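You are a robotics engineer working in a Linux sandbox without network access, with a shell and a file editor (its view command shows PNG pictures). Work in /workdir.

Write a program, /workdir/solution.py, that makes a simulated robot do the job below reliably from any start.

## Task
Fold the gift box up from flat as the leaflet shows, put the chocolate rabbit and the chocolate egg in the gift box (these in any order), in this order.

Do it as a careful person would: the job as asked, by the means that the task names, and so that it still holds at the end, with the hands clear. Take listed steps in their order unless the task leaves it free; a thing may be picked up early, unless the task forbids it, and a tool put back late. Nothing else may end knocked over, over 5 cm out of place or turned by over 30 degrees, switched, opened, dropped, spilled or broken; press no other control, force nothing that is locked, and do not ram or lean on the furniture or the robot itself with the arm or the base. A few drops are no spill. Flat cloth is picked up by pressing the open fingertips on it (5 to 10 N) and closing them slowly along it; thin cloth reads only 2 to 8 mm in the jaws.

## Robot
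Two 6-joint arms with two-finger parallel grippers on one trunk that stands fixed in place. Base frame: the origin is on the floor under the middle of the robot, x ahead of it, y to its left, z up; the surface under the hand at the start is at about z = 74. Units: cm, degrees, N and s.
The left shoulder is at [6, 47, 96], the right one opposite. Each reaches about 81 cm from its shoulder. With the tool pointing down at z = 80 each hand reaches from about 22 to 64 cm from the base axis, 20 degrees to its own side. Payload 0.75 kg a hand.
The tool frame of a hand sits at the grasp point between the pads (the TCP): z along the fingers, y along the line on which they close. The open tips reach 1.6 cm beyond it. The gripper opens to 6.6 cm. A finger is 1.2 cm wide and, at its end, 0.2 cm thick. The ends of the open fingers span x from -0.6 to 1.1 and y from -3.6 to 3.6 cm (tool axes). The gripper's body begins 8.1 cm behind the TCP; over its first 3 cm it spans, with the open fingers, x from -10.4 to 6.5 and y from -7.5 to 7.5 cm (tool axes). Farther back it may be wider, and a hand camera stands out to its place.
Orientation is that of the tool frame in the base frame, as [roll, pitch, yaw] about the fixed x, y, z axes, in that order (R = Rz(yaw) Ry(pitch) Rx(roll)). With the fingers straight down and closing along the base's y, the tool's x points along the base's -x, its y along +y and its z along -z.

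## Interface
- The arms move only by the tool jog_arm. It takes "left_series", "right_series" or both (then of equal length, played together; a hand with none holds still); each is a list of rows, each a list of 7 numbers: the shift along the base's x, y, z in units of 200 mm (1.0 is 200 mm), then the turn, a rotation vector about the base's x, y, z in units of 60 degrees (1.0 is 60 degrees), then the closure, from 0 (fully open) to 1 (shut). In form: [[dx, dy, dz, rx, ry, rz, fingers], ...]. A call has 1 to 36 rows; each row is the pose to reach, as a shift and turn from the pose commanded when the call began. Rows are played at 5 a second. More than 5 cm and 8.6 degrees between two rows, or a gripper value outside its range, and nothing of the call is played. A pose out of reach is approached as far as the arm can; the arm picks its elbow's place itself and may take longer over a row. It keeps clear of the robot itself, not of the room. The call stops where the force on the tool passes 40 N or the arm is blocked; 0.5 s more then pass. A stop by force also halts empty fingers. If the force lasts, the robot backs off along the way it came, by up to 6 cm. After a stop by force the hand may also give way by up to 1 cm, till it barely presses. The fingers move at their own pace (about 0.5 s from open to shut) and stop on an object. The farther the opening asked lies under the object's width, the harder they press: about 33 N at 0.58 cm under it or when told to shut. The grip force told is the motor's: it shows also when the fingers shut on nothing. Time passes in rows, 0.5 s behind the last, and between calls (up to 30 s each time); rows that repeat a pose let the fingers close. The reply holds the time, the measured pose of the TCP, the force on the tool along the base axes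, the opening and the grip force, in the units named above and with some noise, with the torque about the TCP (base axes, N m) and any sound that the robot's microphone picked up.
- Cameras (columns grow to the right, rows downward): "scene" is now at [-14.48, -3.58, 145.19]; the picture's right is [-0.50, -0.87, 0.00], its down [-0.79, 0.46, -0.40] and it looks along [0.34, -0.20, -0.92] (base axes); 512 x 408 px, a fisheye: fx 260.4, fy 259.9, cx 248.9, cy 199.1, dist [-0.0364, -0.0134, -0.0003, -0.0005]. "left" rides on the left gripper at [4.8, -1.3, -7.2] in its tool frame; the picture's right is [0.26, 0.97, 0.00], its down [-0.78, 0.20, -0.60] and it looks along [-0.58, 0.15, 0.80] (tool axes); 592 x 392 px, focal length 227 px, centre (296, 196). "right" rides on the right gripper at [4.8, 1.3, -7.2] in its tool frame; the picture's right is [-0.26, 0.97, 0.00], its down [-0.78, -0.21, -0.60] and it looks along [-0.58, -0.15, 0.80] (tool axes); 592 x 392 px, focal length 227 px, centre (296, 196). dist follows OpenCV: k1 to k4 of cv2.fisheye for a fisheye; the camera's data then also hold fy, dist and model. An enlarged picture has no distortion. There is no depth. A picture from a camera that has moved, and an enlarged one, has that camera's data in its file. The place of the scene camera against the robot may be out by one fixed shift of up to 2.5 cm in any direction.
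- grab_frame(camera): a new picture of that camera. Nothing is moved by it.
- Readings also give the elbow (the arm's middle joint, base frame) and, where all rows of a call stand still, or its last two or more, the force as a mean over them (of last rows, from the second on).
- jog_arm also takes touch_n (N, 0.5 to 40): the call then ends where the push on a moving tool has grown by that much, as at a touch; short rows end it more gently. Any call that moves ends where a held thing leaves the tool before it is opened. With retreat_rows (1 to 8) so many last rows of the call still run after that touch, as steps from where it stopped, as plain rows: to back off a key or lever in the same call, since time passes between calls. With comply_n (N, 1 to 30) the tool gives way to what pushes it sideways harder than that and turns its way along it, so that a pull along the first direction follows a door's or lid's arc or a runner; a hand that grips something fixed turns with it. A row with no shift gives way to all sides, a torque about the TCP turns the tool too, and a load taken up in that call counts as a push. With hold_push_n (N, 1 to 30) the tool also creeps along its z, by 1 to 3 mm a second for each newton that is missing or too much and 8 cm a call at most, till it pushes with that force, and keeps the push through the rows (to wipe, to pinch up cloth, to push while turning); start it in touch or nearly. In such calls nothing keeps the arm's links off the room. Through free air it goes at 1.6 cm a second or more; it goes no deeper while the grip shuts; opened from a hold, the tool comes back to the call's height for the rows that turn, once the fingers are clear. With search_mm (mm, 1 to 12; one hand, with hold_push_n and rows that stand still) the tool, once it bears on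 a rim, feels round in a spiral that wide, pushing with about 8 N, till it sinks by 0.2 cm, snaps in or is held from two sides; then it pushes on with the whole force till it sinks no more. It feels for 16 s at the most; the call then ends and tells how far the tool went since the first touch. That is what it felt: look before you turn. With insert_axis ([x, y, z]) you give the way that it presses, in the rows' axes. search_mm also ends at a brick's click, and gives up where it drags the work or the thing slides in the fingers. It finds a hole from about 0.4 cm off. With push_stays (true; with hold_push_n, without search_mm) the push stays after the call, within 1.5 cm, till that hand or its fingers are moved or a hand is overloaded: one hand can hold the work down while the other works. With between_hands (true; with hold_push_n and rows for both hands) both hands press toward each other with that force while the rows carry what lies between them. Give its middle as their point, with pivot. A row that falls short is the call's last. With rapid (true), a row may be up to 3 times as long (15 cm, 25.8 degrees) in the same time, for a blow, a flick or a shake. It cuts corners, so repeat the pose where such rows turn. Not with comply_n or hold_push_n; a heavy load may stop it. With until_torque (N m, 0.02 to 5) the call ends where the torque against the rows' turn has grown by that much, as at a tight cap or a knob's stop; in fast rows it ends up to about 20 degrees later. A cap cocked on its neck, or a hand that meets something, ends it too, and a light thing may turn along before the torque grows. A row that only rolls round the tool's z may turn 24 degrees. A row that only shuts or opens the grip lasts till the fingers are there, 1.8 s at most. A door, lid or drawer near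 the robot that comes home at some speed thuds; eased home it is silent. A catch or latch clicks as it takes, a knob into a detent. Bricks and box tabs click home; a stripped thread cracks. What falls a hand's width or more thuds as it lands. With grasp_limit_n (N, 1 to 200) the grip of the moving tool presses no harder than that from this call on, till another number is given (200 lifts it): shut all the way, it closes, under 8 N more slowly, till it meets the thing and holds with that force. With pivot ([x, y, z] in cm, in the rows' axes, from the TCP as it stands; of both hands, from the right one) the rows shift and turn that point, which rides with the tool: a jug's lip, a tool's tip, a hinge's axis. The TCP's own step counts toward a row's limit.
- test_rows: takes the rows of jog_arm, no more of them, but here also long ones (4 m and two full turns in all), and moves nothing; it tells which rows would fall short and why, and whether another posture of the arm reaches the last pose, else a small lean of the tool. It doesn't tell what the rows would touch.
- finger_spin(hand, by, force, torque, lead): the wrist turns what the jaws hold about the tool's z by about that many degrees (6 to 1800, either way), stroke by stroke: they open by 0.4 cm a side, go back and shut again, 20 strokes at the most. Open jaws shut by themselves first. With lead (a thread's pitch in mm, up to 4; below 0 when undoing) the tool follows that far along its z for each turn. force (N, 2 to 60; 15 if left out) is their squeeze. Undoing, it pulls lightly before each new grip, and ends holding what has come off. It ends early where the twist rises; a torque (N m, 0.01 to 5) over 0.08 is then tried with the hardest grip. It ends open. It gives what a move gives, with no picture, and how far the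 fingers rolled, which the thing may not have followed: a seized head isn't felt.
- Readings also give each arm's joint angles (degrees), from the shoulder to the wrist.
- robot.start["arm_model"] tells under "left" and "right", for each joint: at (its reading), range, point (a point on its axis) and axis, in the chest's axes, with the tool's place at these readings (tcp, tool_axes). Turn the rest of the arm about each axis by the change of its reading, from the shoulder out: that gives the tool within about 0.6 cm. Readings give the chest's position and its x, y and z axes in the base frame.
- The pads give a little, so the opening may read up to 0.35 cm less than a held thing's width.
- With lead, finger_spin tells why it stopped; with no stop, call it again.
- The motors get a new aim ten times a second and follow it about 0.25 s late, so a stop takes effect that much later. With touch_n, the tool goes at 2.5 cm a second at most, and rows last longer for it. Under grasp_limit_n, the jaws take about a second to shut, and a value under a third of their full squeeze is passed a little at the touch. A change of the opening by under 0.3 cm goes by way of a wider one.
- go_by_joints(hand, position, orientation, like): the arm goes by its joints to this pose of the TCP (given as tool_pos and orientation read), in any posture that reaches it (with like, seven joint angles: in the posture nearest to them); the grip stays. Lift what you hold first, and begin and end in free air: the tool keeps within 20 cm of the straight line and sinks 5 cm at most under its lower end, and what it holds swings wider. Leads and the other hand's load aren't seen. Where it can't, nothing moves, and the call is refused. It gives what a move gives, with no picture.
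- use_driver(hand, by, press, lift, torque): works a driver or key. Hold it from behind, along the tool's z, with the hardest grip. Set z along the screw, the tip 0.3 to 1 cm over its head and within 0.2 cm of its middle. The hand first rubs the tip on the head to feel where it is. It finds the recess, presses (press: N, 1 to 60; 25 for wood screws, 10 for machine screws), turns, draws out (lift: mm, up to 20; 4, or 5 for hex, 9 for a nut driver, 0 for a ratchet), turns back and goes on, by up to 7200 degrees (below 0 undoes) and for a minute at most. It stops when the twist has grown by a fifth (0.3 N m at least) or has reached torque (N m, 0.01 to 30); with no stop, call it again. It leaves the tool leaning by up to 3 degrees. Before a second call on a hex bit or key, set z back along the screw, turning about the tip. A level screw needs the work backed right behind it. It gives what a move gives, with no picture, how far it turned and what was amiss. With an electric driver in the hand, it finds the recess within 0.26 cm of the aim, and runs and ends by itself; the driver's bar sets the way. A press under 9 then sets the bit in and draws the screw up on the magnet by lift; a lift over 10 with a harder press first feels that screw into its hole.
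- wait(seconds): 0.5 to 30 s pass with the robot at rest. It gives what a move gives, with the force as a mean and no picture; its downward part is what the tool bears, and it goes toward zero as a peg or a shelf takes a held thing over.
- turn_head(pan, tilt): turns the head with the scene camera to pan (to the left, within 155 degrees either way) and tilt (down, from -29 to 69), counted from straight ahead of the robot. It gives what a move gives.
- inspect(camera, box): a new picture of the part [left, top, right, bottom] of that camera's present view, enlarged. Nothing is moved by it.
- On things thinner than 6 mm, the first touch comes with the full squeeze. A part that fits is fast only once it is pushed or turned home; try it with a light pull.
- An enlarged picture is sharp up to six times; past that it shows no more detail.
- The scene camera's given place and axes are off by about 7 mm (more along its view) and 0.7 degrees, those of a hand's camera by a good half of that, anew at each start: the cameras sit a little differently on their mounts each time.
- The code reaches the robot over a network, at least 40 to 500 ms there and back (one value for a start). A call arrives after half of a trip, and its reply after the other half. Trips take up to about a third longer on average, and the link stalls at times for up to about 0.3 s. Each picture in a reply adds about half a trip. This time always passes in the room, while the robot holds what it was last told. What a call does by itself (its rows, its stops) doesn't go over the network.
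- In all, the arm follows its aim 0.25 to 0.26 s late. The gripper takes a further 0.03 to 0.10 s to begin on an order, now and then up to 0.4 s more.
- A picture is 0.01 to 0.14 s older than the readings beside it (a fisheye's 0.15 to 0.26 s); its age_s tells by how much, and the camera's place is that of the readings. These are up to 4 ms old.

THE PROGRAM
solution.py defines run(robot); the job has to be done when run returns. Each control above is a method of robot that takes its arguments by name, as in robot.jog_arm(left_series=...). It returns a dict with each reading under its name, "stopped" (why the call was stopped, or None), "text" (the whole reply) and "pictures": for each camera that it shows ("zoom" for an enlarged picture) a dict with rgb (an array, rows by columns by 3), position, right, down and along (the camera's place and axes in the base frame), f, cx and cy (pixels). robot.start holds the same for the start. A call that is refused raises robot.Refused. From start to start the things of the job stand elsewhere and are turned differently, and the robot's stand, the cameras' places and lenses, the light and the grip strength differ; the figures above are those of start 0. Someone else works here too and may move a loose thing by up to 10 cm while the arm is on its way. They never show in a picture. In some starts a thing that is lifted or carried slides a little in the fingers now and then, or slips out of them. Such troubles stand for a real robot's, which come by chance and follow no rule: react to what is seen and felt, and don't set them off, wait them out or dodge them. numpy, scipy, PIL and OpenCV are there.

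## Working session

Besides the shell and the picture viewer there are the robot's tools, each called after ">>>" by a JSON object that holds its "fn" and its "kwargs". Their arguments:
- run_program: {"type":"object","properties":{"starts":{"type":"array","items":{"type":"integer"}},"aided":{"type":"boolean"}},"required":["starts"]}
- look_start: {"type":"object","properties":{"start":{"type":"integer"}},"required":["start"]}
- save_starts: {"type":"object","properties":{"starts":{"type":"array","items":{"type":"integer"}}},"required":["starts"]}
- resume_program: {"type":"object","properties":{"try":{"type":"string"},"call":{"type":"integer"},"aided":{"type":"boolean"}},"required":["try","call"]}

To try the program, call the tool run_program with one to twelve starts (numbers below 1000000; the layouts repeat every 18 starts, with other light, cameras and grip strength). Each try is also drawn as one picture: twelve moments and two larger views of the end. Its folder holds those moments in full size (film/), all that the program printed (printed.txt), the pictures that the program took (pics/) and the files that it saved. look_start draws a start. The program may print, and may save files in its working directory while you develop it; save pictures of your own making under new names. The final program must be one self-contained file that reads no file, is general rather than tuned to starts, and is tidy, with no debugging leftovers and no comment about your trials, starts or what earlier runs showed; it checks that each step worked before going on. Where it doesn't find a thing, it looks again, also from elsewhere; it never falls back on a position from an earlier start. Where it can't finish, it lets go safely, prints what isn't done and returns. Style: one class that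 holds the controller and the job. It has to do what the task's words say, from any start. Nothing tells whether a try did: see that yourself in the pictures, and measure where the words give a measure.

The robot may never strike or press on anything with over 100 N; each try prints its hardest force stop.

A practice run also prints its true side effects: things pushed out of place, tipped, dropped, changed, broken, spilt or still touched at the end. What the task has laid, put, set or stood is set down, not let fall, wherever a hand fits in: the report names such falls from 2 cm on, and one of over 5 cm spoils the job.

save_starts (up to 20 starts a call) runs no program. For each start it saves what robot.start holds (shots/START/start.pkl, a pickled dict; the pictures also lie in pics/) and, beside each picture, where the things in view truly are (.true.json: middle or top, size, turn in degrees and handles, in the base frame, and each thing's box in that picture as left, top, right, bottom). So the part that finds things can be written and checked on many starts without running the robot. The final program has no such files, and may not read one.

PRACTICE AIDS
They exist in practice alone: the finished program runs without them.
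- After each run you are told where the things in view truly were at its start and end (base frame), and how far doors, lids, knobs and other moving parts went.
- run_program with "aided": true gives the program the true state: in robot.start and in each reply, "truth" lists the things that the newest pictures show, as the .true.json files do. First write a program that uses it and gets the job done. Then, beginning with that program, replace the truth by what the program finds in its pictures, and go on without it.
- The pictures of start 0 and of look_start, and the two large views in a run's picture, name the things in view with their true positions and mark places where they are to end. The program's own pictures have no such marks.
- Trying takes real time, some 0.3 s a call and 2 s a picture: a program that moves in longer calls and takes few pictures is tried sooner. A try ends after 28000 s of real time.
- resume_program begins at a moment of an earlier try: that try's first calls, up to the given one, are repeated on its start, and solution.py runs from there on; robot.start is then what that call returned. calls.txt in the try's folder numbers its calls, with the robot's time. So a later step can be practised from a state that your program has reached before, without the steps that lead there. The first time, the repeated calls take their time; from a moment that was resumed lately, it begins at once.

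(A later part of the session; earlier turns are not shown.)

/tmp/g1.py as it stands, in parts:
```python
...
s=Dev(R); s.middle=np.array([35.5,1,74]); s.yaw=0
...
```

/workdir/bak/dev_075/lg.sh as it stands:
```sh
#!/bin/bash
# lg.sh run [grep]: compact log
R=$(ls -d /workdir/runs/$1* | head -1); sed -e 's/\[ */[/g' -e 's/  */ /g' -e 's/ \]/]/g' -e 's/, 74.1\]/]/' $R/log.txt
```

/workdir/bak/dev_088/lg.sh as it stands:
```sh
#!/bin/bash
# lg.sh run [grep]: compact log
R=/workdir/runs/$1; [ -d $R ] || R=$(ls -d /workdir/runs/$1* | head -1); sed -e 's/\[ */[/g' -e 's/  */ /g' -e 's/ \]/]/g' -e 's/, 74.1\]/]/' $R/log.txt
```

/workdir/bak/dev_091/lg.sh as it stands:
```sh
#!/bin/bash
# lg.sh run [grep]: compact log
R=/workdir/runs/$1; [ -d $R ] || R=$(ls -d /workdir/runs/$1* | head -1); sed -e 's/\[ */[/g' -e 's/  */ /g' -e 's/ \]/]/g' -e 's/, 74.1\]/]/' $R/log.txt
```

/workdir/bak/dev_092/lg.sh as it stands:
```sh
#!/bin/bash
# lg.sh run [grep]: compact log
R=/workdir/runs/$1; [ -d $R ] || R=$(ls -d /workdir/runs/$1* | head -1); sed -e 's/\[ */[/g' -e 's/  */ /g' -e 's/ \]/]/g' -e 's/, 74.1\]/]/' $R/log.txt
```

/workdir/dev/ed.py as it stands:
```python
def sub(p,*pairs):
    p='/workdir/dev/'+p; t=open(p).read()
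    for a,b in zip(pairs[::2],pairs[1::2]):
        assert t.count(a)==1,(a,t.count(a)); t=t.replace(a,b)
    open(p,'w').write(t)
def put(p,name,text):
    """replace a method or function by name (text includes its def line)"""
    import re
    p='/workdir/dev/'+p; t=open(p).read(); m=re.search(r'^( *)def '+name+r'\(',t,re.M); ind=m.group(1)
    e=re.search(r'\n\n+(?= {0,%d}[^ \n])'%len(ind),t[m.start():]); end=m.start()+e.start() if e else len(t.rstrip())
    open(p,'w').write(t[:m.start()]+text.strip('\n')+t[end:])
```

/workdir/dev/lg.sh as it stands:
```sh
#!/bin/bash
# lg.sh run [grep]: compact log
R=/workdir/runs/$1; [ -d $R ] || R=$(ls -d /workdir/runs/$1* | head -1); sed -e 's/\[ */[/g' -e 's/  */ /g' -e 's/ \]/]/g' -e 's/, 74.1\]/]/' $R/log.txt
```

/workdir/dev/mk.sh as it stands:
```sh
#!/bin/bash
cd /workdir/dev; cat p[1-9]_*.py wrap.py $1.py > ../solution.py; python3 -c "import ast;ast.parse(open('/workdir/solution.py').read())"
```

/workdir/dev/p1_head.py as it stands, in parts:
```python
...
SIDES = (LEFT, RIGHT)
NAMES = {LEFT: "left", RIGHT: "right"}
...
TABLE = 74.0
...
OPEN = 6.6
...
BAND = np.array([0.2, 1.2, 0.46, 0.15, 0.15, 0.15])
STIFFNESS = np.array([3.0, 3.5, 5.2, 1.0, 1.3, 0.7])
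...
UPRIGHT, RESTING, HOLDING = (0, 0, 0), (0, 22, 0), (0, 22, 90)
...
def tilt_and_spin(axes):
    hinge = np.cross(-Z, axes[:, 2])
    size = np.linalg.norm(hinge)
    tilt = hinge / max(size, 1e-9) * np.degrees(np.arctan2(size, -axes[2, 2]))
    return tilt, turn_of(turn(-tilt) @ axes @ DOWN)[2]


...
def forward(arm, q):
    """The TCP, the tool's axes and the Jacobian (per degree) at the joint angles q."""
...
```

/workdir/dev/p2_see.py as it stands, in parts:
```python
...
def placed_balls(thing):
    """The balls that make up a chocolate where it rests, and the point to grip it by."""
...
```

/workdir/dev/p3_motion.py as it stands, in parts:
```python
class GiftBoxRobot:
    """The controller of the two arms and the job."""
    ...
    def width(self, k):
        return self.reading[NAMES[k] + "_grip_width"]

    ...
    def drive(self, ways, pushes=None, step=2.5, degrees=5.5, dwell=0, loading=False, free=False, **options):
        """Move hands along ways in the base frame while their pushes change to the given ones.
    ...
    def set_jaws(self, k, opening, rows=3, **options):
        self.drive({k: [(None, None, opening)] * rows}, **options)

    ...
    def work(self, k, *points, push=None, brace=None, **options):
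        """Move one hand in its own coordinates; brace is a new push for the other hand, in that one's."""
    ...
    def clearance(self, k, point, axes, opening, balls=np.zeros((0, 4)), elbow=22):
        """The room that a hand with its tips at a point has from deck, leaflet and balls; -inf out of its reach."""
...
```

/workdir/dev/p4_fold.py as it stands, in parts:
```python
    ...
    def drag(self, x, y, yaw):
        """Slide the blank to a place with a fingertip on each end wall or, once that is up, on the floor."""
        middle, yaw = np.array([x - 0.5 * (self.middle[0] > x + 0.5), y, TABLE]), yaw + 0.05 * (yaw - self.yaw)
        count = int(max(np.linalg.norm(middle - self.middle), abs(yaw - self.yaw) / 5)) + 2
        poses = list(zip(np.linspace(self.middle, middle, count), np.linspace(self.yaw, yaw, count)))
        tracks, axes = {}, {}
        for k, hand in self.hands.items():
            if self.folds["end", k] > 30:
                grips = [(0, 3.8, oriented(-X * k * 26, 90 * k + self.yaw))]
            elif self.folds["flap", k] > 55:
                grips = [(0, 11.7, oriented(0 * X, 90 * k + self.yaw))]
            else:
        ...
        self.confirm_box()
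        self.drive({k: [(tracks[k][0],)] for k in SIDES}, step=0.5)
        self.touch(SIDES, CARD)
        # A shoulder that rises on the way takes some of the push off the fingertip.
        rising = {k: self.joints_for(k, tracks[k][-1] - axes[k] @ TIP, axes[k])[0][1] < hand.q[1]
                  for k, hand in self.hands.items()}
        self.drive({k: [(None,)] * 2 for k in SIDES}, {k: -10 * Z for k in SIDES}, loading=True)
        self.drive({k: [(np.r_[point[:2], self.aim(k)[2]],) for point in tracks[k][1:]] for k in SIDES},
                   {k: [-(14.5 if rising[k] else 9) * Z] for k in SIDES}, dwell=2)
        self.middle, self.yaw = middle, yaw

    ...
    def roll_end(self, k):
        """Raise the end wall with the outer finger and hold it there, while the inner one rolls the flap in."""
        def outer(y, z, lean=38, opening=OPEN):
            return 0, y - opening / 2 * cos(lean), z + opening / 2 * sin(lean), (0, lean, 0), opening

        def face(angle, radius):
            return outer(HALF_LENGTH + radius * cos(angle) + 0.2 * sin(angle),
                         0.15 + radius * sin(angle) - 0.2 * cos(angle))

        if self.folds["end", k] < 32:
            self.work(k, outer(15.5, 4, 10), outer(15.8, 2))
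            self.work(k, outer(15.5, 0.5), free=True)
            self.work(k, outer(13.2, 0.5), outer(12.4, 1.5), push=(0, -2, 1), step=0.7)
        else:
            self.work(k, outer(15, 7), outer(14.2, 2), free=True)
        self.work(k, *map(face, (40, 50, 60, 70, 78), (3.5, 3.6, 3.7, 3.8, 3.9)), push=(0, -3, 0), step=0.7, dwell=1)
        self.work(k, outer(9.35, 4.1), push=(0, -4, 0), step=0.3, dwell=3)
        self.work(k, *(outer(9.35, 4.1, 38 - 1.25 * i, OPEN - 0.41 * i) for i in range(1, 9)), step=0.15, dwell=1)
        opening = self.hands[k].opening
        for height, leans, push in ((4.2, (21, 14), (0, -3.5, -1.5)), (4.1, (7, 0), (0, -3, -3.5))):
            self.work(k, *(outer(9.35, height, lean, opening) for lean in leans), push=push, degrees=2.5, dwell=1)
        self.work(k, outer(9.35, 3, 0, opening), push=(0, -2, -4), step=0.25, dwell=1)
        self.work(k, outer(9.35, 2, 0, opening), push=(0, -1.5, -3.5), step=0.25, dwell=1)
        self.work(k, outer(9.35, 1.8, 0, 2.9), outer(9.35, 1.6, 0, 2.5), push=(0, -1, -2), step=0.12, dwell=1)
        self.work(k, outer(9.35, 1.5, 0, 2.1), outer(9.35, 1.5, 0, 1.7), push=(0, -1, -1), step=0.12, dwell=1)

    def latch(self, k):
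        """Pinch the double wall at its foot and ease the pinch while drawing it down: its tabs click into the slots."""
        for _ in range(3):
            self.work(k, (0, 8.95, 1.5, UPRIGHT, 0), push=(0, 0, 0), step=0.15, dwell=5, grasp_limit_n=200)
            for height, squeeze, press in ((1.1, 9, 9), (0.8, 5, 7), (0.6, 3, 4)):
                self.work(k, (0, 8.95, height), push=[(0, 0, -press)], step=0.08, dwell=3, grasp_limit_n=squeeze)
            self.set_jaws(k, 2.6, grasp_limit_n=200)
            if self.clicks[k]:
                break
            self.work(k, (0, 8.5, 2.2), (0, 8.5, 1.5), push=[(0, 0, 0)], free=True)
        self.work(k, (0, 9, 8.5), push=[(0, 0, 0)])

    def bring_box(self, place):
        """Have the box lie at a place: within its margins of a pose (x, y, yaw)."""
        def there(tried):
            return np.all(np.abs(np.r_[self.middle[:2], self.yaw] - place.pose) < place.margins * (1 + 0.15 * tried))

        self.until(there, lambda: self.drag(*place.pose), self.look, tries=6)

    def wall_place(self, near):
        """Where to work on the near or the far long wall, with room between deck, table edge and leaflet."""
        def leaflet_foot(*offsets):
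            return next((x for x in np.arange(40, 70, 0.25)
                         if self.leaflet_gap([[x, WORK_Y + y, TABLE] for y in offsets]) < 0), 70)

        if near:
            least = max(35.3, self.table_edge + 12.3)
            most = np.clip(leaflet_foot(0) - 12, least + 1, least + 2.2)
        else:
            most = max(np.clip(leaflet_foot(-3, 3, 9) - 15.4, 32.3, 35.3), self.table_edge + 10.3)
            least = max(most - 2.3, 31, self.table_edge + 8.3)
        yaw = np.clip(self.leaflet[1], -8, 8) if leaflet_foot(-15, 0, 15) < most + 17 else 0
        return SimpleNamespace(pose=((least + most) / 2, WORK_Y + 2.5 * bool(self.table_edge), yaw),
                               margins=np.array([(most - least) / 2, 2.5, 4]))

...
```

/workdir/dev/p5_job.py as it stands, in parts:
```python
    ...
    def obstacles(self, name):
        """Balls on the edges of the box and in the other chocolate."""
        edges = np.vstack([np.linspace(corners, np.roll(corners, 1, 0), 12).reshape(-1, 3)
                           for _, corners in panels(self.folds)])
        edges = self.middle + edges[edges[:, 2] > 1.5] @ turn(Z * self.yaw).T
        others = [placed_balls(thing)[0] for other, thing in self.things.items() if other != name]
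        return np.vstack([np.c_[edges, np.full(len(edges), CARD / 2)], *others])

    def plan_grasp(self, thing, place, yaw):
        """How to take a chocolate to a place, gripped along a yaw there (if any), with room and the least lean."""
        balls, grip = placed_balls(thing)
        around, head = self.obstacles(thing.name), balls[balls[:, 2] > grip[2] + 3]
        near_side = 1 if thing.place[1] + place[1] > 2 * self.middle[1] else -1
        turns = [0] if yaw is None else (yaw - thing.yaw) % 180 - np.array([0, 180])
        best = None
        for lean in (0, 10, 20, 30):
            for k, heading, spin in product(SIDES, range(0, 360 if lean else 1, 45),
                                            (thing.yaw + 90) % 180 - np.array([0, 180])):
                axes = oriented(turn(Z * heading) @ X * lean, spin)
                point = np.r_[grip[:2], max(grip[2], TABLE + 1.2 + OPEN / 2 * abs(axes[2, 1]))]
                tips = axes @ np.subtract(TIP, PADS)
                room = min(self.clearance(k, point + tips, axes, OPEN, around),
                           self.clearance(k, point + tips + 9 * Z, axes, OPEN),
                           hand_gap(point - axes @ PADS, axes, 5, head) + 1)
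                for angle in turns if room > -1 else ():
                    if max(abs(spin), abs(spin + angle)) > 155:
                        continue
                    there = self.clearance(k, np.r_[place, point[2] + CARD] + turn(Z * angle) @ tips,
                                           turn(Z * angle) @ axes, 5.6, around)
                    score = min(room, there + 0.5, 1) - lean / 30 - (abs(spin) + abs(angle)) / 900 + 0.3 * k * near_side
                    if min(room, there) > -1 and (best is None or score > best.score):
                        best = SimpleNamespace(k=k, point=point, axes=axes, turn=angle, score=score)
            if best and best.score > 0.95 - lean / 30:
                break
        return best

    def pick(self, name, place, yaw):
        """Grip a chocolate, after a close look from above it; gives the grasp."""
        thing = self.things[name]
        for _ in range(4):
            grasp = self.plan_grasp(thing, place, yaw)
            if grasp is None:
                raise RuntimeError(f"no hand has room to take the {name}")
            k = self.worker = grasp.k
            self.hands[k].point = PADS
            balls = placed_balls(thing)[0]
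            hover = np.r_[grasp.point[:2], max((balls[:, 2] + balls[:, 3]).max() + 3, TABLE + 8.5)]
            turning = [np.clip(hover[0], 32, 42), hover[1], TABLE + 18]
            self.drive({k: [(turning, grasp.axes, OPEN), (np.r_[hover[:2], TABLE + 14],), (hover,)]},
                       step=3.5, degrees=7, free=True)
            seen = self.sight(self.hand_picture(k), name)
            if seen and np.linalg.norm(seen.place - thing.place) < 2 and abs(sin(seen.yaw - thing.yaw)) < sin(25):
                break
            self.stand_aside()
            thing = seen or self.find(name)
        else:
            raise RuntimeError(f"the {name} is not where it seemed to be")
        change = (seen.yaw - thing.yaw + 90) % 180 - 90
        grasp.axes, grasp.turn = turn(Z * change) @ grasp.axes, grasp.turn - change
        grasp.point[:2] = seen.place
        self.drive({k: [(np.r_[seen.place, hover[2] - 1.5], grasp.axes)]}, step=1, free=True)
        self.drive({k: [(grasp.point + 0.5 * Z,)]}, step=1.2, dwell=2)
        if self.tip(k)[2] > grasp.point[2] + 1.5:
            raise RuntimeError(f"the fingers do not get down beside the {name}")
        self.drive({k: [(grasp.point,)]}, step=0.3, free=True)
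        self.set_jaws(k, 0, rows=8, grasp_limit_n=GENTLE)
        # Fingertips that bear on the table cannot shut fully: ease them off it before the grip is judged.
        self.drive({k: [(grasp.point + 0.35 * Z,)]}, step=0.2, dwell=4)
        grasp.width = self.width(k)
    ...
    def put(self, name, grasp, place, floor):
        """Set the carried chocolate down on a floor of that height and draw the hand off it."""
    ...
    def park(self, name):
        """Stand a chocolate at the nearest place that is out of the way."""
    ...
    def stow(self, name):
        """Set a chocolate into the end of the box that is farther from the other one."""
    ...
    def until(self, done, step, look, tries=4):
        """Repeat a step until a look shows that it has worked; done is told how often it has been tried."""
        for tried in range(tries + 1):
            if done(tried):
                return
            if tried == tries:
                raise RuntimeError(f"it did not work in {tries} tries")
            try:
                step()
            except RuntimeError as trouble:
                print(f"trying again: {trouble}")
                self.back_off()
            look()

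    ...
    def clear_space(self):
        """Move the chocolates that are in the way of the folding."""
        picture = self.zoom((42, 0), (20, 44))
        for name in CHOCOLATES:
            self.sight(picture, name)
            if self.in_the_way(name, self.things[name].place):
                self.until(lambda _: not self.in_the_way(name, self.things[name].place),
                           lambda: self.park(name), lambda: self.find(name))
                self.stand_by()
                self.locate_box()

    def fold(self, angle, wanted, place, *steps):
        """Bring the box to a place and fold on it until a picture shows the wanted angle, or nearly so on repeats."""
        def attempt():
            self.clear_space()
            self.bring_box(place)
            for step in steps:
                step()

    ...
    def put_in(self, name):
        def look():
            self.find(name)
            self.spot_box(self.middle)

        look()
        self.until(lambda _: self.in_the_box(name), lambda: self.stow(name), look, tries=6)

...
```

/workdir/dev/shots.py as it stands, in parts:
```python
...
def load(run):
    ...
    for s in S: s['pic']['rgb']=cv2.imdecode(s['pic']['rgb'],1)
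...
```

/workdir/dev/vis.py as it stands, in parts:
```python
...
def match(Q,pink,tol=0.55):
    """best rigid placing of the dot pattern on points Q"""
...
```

```bash
cd /workdir; ls runs/092_start75; sed -n '496,501p' runs/092_start75/calls.txt | cut -c1-400; f(){ dev/lg.sh $1 | awk '/== latch/{f=1} /== (curl|stow|roll|back)/{f=0} f' | grep -v -E "look|folds|egg|rabbit" | sed -e 's/box=[^ ]* [^ ]*//' | cut -c1-110; }; for s in 092_start83 092_start76; do echo $s; f $s; done
```

```text
calls.txt
film
film.png
log.txt
pics
printed.txt
shots.pkl
solution.py
states.pkl
496 874.2 s jog_arm
497 876.2 s jog_arm
498 878.0 s jog_arm
499 879.8 s jog_arm
500 881.1 s jog_arm
501 883.7 s jog_arm
092_start83
== latch[1] #432
#433 l[-0.3 8.3 1.6] e[-0.3 -0.7 0.1] F28 w2.2 RIW=63
#434 l[-0.3 8.3 1.6] e[-0.3 -0.7 0.5] F20 w2.2 RWT=96
#435 l[-0.3 8.2 1.2] e[-0.3 -0.7 0.4] F16 w2.4
#436 l[-0.3 8.2 1.2] e[-0.3 -0.7 0.6] F14 w2.4
#437 l[-0.3 8.1 1.2] e[-0.3 -0.8 0.6] F7 w2.6 RIW=59 RWT=99
#438 l[-0.2 8.3 1.6] e[-0.2 -0.2 0.1] F5 w2.6
#439 l[-0.2 8.5 1.7] e[-0.2 -0.4 0.2] F21 w1.7 RIW=86 RWT=81
#440 l[-0.2 8.6 1.7] e[-0.2 -0.4 0.6] F19 w1.7 RIW=88
#441 l[-0.2 8.5 1.1] e[-0.2 -0.4 0.3] F13 w1.8
#442 l[-0.2 8.5 1.] e[-0.2 -0.4 0.4] F13 w1.9 RWT=79
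#443 l[-0.2 8.5 0.9] e[-0.2 -0.4 0.3] F2 w2.6
#444 l[0.1 8.6 1.6] e[0.1 0.1 0.1] F8 w2.6
#445 l[0.1 9. 1.7] e[0.1 0. 0.2] F18 w0.8 RIW=107 RWT=73
 heard: click, click
#446 l[0. 9. 0.9] e[0. 0. -0.2] F12 w0.9 RIW=98 RWT=82
#447 l[-0.1 9. 0.6] e[-0.1 0. -0.2] F11 w0.9
#448 l[-0.1 9. 0.5] e[-0.1 0. -0.1] F10 w0.9
#449 l[-0.1 9. 0.5] e[-0.1 0. -0.1] F3 w2.6 RIW=97
#450 l[0.2 9.3 8.4] e[0.2 0.3 -0.1] F9 w2.6
#451 l[0.2 9.3 8.6] e[0.2 0.3 0.1] F10 w2.6 r[0.1 3.3 0.5] e[0.1 -0. -0.] F8 w0.0
#452 r[0. 3.2 9.2] e[-0. -0.1 0.2] F9 w0.0
#453 l[0.8 23.7 13.9] e[0.1 0.1 -0.1] F13 w2.6 r[-0.8 18.4 14.2] e[-0. -0. 0.2] F16 w0.0
== latch[-1] #505
#506 r[0.3 8.4 1.4] e[0.3 -0.5 -0.1] F24 w2.2 LIW=63
#507 r[0.3 8.5 1.4] e[0.3 -0.5 0.3] F17 w2.3 LWT=96
#508 r[0.2 8.4 1.1] e[0.2 -0.5 0.3] F19 w2.4
#509 r[0.3 8.4 1.] e[0.3 -0.5 0.4] F11 w2.5
#510 r[0.4 8.6 0.4] e[0.4 -0.3 -0.2] F10 w2.8  LIW=62 LWT=97
#511 r[0.4 8.6 1.3] e[0.4 0.1 -0.2] F13 w2.7 LIW=57
#512 r[0.2 8.8 1.4] e[0.2 -0.1 -0.1] F23 w1.9 LIW=80 LWT=85
#513 r[0. 8.8 1.3] e[0. -0.1 0.2] F18 w2.0
#514 r[0. 8.8 0.9] e[0. -0.2 0.1] F12 w2.1
#515 r[-0. 8.8 0.6] e[-0. -0.2 -0.] F9 w2.1
#516 r[-0.1 8.9 0.4] e[-0.1 -0. -0.2] F9 w2.7
#517 r[-0.2 8.5 1.6] e[-0.2 -0. 0.1] F20 w2.6
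#518 r[-0.2 9.2 1.6] e[-0.2 0.2 0.1] F13 w0.8 LIW=108 LWT=72
 heard: click, click
#519 r[-0. 9.2 0.8] e[-0. 0.3 -0.3] F14 w0.9 LIW=98 LWT=82
#520 r[0.1 9.2 0.5] e[0.1 0.3 -0.3] F14 w0.9
#521 r[0. 9.2 0.4] e[0. 0.3 -0.2] F16 w0.9
#522 r[-0.1 9.5 0.4] e[-0.1 0.6 -0.2] F14 w2.5 LIW=97
#523 r[-0.5 9. 8.7] e[-0.5 0. 0.2] F10 w2.6
#524 l[-0.3 3.6 0.6] e[-0.2 0.1 0.] F3 w0.0 r[-0.5 9. 8.7] e[-0.5 0. 0.2] F9 w2.6
#525 l[-0.1 3.6 8.9] e[-0. 0. -0.1] F9 w0.0
#526 l[0.4 23.9 14.1] e[-0.1 -0.1 0.1] F16 w0.0 r[-1.1 17.9 14.3] e[-0.5 -0.1 0.3] F15 w2.6
#528 l[-2.7 38.2 27.2] e[-0.1 0.2 0.2] F9 w0.0 r[2.9 39.7 27.4] e[-0.3 -0.2 0.4] F10 w2.6
092_start76
== latch[1] #452
#453 l[-0.3 8.3 1.6] e[-0.3 -0.6 0.1] F28 w2.1 LIW=64 LWT=95
#454 l[-0.3 8.3 1.5] e[-0.3 -0.6 0.4] F18 w2.2
#455 l[-0.2 8.3 1.4] e[-0.2 -0.6 0.6] F20 w2.2
#456 l[-0.2 8.3 1.2] e[-0.2 -0.7 0.6] F14 w2.3
#457 l[-0.2 8.4 0.8] e[-0.2 -0.6 0.2] F12 w2.8  LIW=60 LWT=98
#458 l[-0.1 8.4 1.6] e[-0.1 -0.1 0.1] F12 w2.7 LIW=56
#459 l[-0.1 8.7 1.7] e[-0.1 -0.3 0.2] F24 w1.8 LIW=81 LWT=84
#460 l[-0. 8.7 1.7] e[-0. -0.3 0.6] F22 w1.8
#461 l[-0. 8.6 1.1] e[-0. -0.4 0.3] F17 w2.0
#462 l[-0. 8.6 1.] e[-0. -0.3 0.4] F13 w2.0
#463 l[-0.1 9. 0.3] e[-0.1 0. -0.3] F6 w2.8 LIW=84 LWT=82
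#464 l[-0.1 8.8 1.3] e[-0.1 0.3 -0.2] F17 w2.6
#465 l[0.2 9.1 1.4] e[0.2 0.2 -0.1] F22 w0.8 LIW=109 LWT=71
 heard: click, click
#466 l[0.2 9.1 1.2] e[0.2 0.1 0.1] F18 w0.9 LIW=99 LWT=82
#467 l[0.1 9.1 0.6] e[0.1 0.2 -0.2] F11 w0.9
#468 l[0.1 9.1 0.4] e[0.1 0.1 -0.2] F11 w0.9
#469 l[0.1 9.3 0.3] e[0.1 0.3 -0.3] F8 w2.6 LIW=96 LWT=84
#470 l[0.4 9.1 8.6] e[0.4 0.1 0.1] F8 w2.6
#471 l[0.4 9. 8.6] e[0.4 0. 0.1] F9 w2.6 r[0.3 3.4 0.5] e[0.2 -0. 0.] F7 w0.0
#472 r[-0. 3.4 9.2] e[-0.1 -0. 0.2] F8 w0.0
#473 l[1.1 24. 14.4] e[0.3 0.2 0.4] F15 w2.6 r[-0.7 18.3 14.2] e[0.1 0.1 0.2] F15 w0.0
== latch[-1] #525
#526 r[0.3 8.4 1.6] e[0.3 -0.6 0.1] F10 w1.9 RIW=76 RWT=88
#527 r[0.4 8.4 1.5] e[0.4 -0.5 0.4] F19 w1.9
#528 r[0.3 8.3 1.3] e[0.3 -0.6 0.5] F17 w2.0
#529 r[0.3 8.4 1.1] e[0.3 -0.6 0.5] F14 w2.1
#530 r[0.3 8.5 0.8] e[0.3 -0.4 0.2] F11 w2.7
#531 r[0.1 8.4 1.4] e[0.1 -0.1 -0.1] F7 w2.6 RIW=62 RWT=97
#532 r[0.1 8.9 1.7] e[0.1 -0.1 0.2] F18 w0.8 RIW=109 RWT=71
 heard: click, click
#533 r[0. 8.9 1.4] e[0. -0.1 0.3] F18 w0.9 RIW=98 RWT=83
#534 r[0.1 8.9 0.9] e[0.1 -0.1 0.1] F12 w0.9
#535 r[0.1 8.9 0.6] e[0.1 -0.1 0.] F8 w0.9
#536 r[0. 9.3 0.2] e[0. 0.4 -0.4] F6 w2.7 RIW=95
#537 r[-0.3 9.2 8.7] e[-0.3 0.2 0.2] F8 w2.6
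#538 l[-0.3 3.5 0.5] e[-0.1 0. 0.] F4 w0.0 r[-0.3 9.2 8.8] e[-0.3 0.2 0.3] F7 w2.6
#539 l[-0.2 3.5 9.3] e[-0. -0. 0.3] F10 w0.0
#540 l[0.4 23.8 14.2] e[-0.1 -0.1 0.2] F16 w0.0 r[-1. 18.3 14.3] e[-0.2 0.3 0.3] F14 w2.6
#542 l[-2.7 38. 27.1] e[-0. 0. 0.1] F9 w0.0 r[2.5 40.1 27.3] e[-0.2 0.1 0.3] F7 w2.6
```

```bash
cd /workdir; cat /tmp/g1.py | head -20; cat > /tmp/d1.py <<'E'
import sys,pickle,glob,re
src=''.join(open(f).read() for f in sorted(glob.glob('/workdir/dev/p[1-9]_*.py')))+open('/workdir/dev/wrap.py').read()
exec(src)
for R in sorted(glob.glob('/workdir/runs/09[12]_*')):
    L=open(R+'/log.txt').read().split('\n'); st=pickle.load(open(R+'/states.pkl','rb'))
    for i,l in enumerate(L):
        if l.startswith('== drag'):
            blk=[]
            for m in L[i+1:]:
                if m.startswith('=='): break
                blk.append(m)
            dr=[m for m in blk if re.match(r'#\d+ l\[',m)]
            if len(dr)<6: continue
            n0,n1=[int(re.match(r'#(\d+)',m).group(1)) for m in dr[4:6]]
            stop=[m for m in blk if 'STOP' in m]
            a,b=pickle.loads(st[n0]),pickle.loads(st[n1]); o=f"{R[-11:]} #{n1} "
            for k in SIDES:
                h=a['hands'][k]; q0,q1=h.q,b['hands'][k].q
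                J=forward(h.arm,q1)[2]; Jm=np.vstack([0.573*J[:3],J[3:]])
                fake=np.linalg.solve(Jm.T,-np.sign(q1-q0)*BAND*STIFFNESS)[:3]
                F=np.array(b['reading'][NAMES[k]+'_wrist_force'])
                o+=f"| {NAMES[k][0]} dq{np.round(q1-q0)[:3].astype(int)} fake{np.round(fake).astype(int)} F{np.round(F).astype(int)} "
            if stop or R[-2:] in('73','79','75'): print(o,'STOP' if stop else '')
E
python3 /tmp/d1.py
```

```text
import sys; sys.path.insert(0,'/workdir/dev')
exec(''.join(open('/workdir/dev/'+f).read() for f in ['p1_head.py','p2_see.py','p3_motion.py','p4_fold.py','p5_job.py','wrap.py']))
class R: 
    start=pickle.load(open('/workdir/shots/8/start.pkl','rb'))
import os; os.chdir('/tmp')
s=Dev(R); s.middle=np.array([35.5,1,74]); s.yaw=0
def pose(k,place,att,op,point):
    ax=s.facing(k,*att); return (s.spot(k,*place)-ax@np.array(point),ax,op)
091_start16 #60 | l dq[-3 -5  9] fake[ 13 -14 -11] F[-8  7  3] | r dq[ -6   7 -14] fake[-14 -15  10] F[ 6  5 -1]  STOP
091_start16 #78 | l dq[-1 -2  4] fake[ 13 -14 -11] F[-5  4  3] | r dq[ -2   5 -10] fake[-16 -15   9] F[ 7  8 -1]  STOP
092_start73 #60 | l dq[  6 -15  32] fake[ 15 -11 -11] F[16 -6  3] | r dq[ 0  0 -1] fake[-13 -17  10] F[-10 -12  16]  
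092_start73 #71 | l dq[ 4 -5 10] fake[ 16 -11 -11] F[16 -7  1] | r dq[0 0 1] fake[ 15  15 -10] F[11 11  6]  
092_start73 #105 | l dq[ 0  0 -1] fake[-16  11  10] F[10 -5  0] | r dq[-1  1 -3] fake[-16 -15  10] F[14 13  0]  STOP
092_start73 #148 | l dq[-2  0 -1] fake[-16  10  11] F[-14   4  16] | r dq[-1  2 -5] fake[-16 -15  10] F[-19 -14  18]  
092_start73 #208 | l dq[ 4 -3  6] fake[ 16 -11 -11] F[15 -7  2] | r dq[ 3 -3  7] fake[ 15  14 -10] F[15 13  3]  
092_start73 #244 | l dq[ 2  3 -7] fake[-14  15  10] F[-14  18  20] | r dq[-4 -2  3] fake[ 14  16 -10] F[10 13  5]  
092_start75 #61 | l dq[ 6 -8 17] fake[ 15 -11 -11] F[13 -5  5] | r dq[ 14 -17  35] fake[ 14  15 -10] F[14  6  5]  
092_start75 #95 | l dq[-2  1 -3] fake[-16  10  11] F[-20   9  21] | r dq[ 0  1 -2] fake[-16 -15   9] F[-12 -12  20]  
092_start75 #158 | l dq[ 3 -3  6] fake[ 15 -11 -11] F[14 -8  2] | r dq[ 4 -3  7] fake[ 15  15 -10] F[14  9  5]  
092_start75 #194 | l dq[ 2  4 -8] fake[-14  15  10] F[-14  17  20] | r dq[-4 -2  4] fake[ 14  16 -10] F[ 7 13  6]  
092_start79 #59 | l dq[  3 -10  21] fake[ 15 -11 -11] F[14 -7  4] | r dq[ 3  1 -3] fake[-13 -17  10] F[ -7 -18  20]  
092_start79 #93 | l dq[0 0 1] fake[ 15  -9 -13] F[-5  2  0] | r dq[-1  2 -4] fake[-16 -15  10] F[0 2 0]  STOP
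092_start79 #110 | l dq[ 2 -1  2] fake[ 16 -10 -11] F[13 -4  2] | r dq[-2  2 -4] fake[-17 -15   9] F[-18 -12  17]  
092_start79 #173 | l dq[ 3 -2  4] fake[ 15 -10 -12] F[12 -6  1] | r dq[ 4 -5 11] fake[ 15  14 -10] F[14 12  4]  
092_start79 #209 | l dq[  2   5 -10] fake[-14  15  10] F[-12  14  19] | r dq[-4 -2  4] fake[ 14  16 -10] F[ 7 14  6]  
092_start79 #345 | l dq[-1  1 -2] fake[-16  12  10] F[-13   9  15] | r dq[-2  1 -2] fake[-16 -13  10] F[-20 -11  20]  
```

```bash
cd /workdir/dev; python3 - <<'E'
from ed import *
sub('p4_fold.py',
'count = int(max(np.linalg.norm(middle - self.middle), abs(yaw - self.yaw) / 5)) + 2',
'count = int(1.4 * max(np.linalg.norm(middle - self.middle), abs(yaw - self.yaw) / 5)) + 4',
'-(14.5 if rising[k] else 9)','-(15 if rising[k] else 8)',
'''            self.work(k, outer(15.5, 0.5), free=True)
            self.work(k, outer(13.2, 0.5), outer(12.4, 1.5), push=(0, -2, 1), step=0.7)''',
'''            self.work(k, outer(15.5, 0.6), free=True)
            self.work(k, outer(13.2, 0.65), outer(12.4, 1.5), push=(0, -2, 1), step=0.7)''',
'''            least = max(35.3, self.table_edge + 12.3)
            most = np.clip(leaflet_foot(0) - 12, least + 1, least + 2.2)''',
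'''            least = max(np.clip(leaflet_foot(0) - 14, 35.3, 35.8), self.table_edge + 12.3)
            most = np.clip(leaflet_foot(0) - 12, least + 1, least + 2.2)''')
put('p4_fold.py','latch','''
    def latch(self, k):
        """Pinch the double wall flat at its foot, then ease the pinch while drawing it down: its tabs click home.

        The tabs drag on the floor, so that it can take several pinches to get the wall flat.
        """
        for _ in range(8):
            self.work(k, (0, 8.95, 1.55, UPRIGHT, 0), push=(0, 0, 0), step=0.15, dwell=5, grasp_limit_n=200)
            for height, squeeze, press in ((1.1, 9, 9), (0.8, 5, 7), (0.6, 3, 4)) if self.width(k) < 1.55 else ():
                self.work(k, (0, 8.95, height), push=[(0, 0, -press)], step=0.08, dwell=3, grasp_limit_n=squeeze)
            self.set_jaws(k, 2.6, grasp_limit_n=200)
            if self.clicks[k]:
                break
            self.work(k, (0, 8.5, 2.2), (0, 8.5, 1.5), push=[(0, 0, 0)], free=True)
        self.work(k, (0, 9, 8.5), push=[(0, 0, 0)])
''')
put('p4_fold.py','bring_box','''
    def bring_box(self, place, slack=1):
        """Have the box lie at a place: within its margins of a pose (x, y, yaw)."""
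        def there(tried):
            miss = np.abs(np.r_[self.middle[:2], self.yaw] - place.pose)
            return np.all(miss < place.margins * (slack + 0.15 * tried))

        self.until(there, lambda _: self.drag(*place.pose), self.look, tries=6)
''')
sub('p5_job.py',
'''    def plan_grasp(self, thing, place, yaw):
        """How to take a chocolate to a place, gripped along a yaw there (if any), with room and the least lean."""
        balls, grip = placed_balls(thing)
        around, head = self.obstacles(thing.name), balls[balls[:, 2] > grip[2] + 3]
''','''    def plan_grasp(self, thing, place, yaw, elbow):
        """How to take a chocolate to a place, gripped along a yaw there (if any), with room and the least lean."""
        balls, grip = placed_balls(thing)
        around, head = self.obstacles(thing.name), balls[balls[:, 2] > grip[2] + 3]
        hover = np.r_[grip[:2], max((balls[:, 2] + balls[:, 3]).max() + 3, TABLE + 8.5)]
''',
'''                           self.clearance(k, point + tips + 9 * Z, axes, OPEN),
''','''                           self.clearance(k, hover + tips + 1.5 * Z, axes, OPEN, elbow=elbow),
''',
'best = SimpleNamespace(k=k, point=point, axes=axes, turn=angle, score=score)',
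'best = SimpleNamespace(k=k, hover=hover, point=point, axes=axes, turn=angle, score=score)',
'''            grasp = self.plan_grasp(thing, place, yaw)
''','''            grasp = self.plan_grasp(thing, place, yaw, 38) or self.plan_grasp(thing, place, yaw, 20)
''',
'''            balls = placed_balls(thing)[0]
            hover = np.r_[grasp.point[:2], max((balls[:, 2] + balls[:, 3]).max() + 3, TABLE + 8.5)]
            turning = [np.clip(hover[0], 32, 42), hover[1], TABLE + 18]
            self.drive({k: [(turning, grasp.axes, OPEN), (np.r_[hover[:2], TABLE + 14],), (hover,)]},
                       step=3.5, degrees=7, free=True)
''','''            turning = [np.clip(grasp.hover[0], 32, 42), grasp.hover[1], TABLE + 18]
            self.drive({k: [(turning, grasp.axes, OPEN), (grasp.hover + 1.5 * Z,), (grasp.hover,)]},
                       step=3.5, degrees=7, free=True)
''',
'np.r_[seen.place, hover[2] - 1.5]','np.r_[seen.place, grasp.hover[2] - 1.5]',
'''        """Repeat a step until a look shows that it has worked; done is told how often it has been tried."""''',
'''        """Repeat a step until a look shows that it has worked; done and step are told how often it was tried."""''',
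'''                step()
            except''','''                step(tried)
            except''',
'lambda: self.park(name), lambda','lambda _: self.park(name), lambda',
'lambda: self.stow(name), look','lambda _: self.stow(name), look',
'''        def attempt():
            self.clear_space()
            self.bring_box(place)
''','''        def attempt(tried):
            self.clear_space()
            self.bring_box(place, 1 if tried < 2 else 0.55)
''')
E
awk 'length>120{print FILENAME": "FNR": "length}' p[1-5]_*.py; ./mk.sh e14
cat > /tmp/g2.py <<'E'
exec(open('/tmp/g1.py').read())
import time
s.table_edge=0
for name,pl,yaw,leaf in (('rabbit',(59.4,17),329,None),('rabbit',(58.6,19.6),77,None),('egg',(60,-43),10,None),('egg',(60,-43),100,None),('rabbit',(54,38),-67,None),('rabbit',(64,12),20,None),('rabbit',(66,25),100,None),('egg',(22,-33),30,None),('egg',(68,-40),30,None),('rabbit',(27,17),79,None)):
    th=SimpleNamespace(name=name,rest=0,place=np.array(pl,float),yaw=yaw); s.things={name:th}
    for place,y in ((np.array([36,4.*np.sign(pl[1])]),0),):
        t=time.time(); o=''
        for e in (38,20):
            g=GiftBoxRobot.plan_grasp(s,th,place,y,e)
            o+=f" | e{e} "+(f"k{g.k} tilt{np.round(tilt_and_spin(g.axes)[0][:2])} spin{tilt_and_spin(g.axes)[1]:.0f} turn{g.turn:.0f} s{g.score:.1f}" if g else 'none')
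        print(name,pl,o,'%.0fs'%(time.time()-t))
E
python3 /tmp/g2.py
```

```text
rabbit (59.4, 17)  | e38 k1 tilt[-7. -7.] spin59 turn31 s0.4 | e20 k1 tilt[ -0. -10.] spin59 turn31 s0.5 7s
rabbit (58.6, 19.6)  | e38 k1 tilt[-7. -7.] spin-13 turn-77 s0.9 | e20 k1 tilt[-10.   0.] spin-13 turn-77 s0.9 3s
egg (60, -43)  | e38 k-1 tilt[ 0. -0.] spin-80 turn-10 s1.2 | e20 k-1 tilt[ 0. -0.] spin-80 turn-10 s1.2 0s
egg (60, -43)  | e38 k-1 tilt[ 0. -0.] spin10 turn80 s1.2 | e20 k-1 tilt[ 0. -0.] spin10 turn80 s1.2 0s
rabbit (54, 38)  | e38 k1 tilt[ 0. -0.] spin23 turn67 s1.2 | e20 k1 tilt[ 0. -0.] spin23 turn67 s1.2 0s
rabbit (64, 12)  | e38 k1 tilt[-21. -21.] spin110 turn-20 s0.2 | e20 k1 tilt[-21. -21.] spin110 turn-20 s0.2 12s
rabbit (66, 25)  | e38 k1 tilt[ -0. -20.] spin10 turn80 s0.5 | e20 k1 tilt[ -0. -20.] spin10 turn80 s0.5 6s
egg (22, -33)  | e38 k-1 tilt[ 0. 30.] spin-60 turn-30 s0.1 | e20 k-1 tilt[ 0. 30.] spin-60 turn-30 s0.1 5s
egg (68, -40)  | e38 k-1 tilt[-14. -14.] spin-60 turn-30 s0.5 | e20 k-1 tilt[ -0. -10.] spin-60 turn-30 s0.9 3s
rabbit (27, 17)  | e38 k1 tilt[ 0. -0.] spin-11 turn-79 s1.2 | e20 k1 tilt[ 0. -0.] spin-11 turn-79 s1.2 0s
```

```bash
cd /workdir; python3 - <<'E'
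import glob,re
for R in sorted(glob.glob('runs/09[12]_*')):
    tag='';last={}
    for l in open(R+'/log.txt'):
        if l.startswith('=='): tag=l[3:].strip()
        for n,x,y in re.findall(r'(egg|rabbit|box)=\[([-\d.]+), ([-\d.]+)',l):
            p=(float(x),float(y))
            if n in last:
                d=((p[0]-last[n][0])**2+(p[1]-last[n][1])**2)**.5
                w=re.findall(r' w([\d.]+)',l)
                held=n!='box' and re.match('pick|put',tag) and n in tag and w and float(w[0])<6
                if d>1.5 and not held and not(n=='box' and tag.startswith('drag')): print(R[5:],tag,n,last[n],p)
            last[n]=p
E
```

```text
091_start12 pick['rabbit'] #566 rabbit (35.6, 41.0) (38.5, 35.4)
091_start6 pick['rabbit'] #36 rabbit (53.3, 25.8) (52.4, 30.9)
092_start72 pick['egg'] #510 egg (34.7, -43.0) (28.9, -41.0)
092_start87 pick['rabbit'] #535 rabbit (36.6, 41.8) (42.9, 42.9)
```

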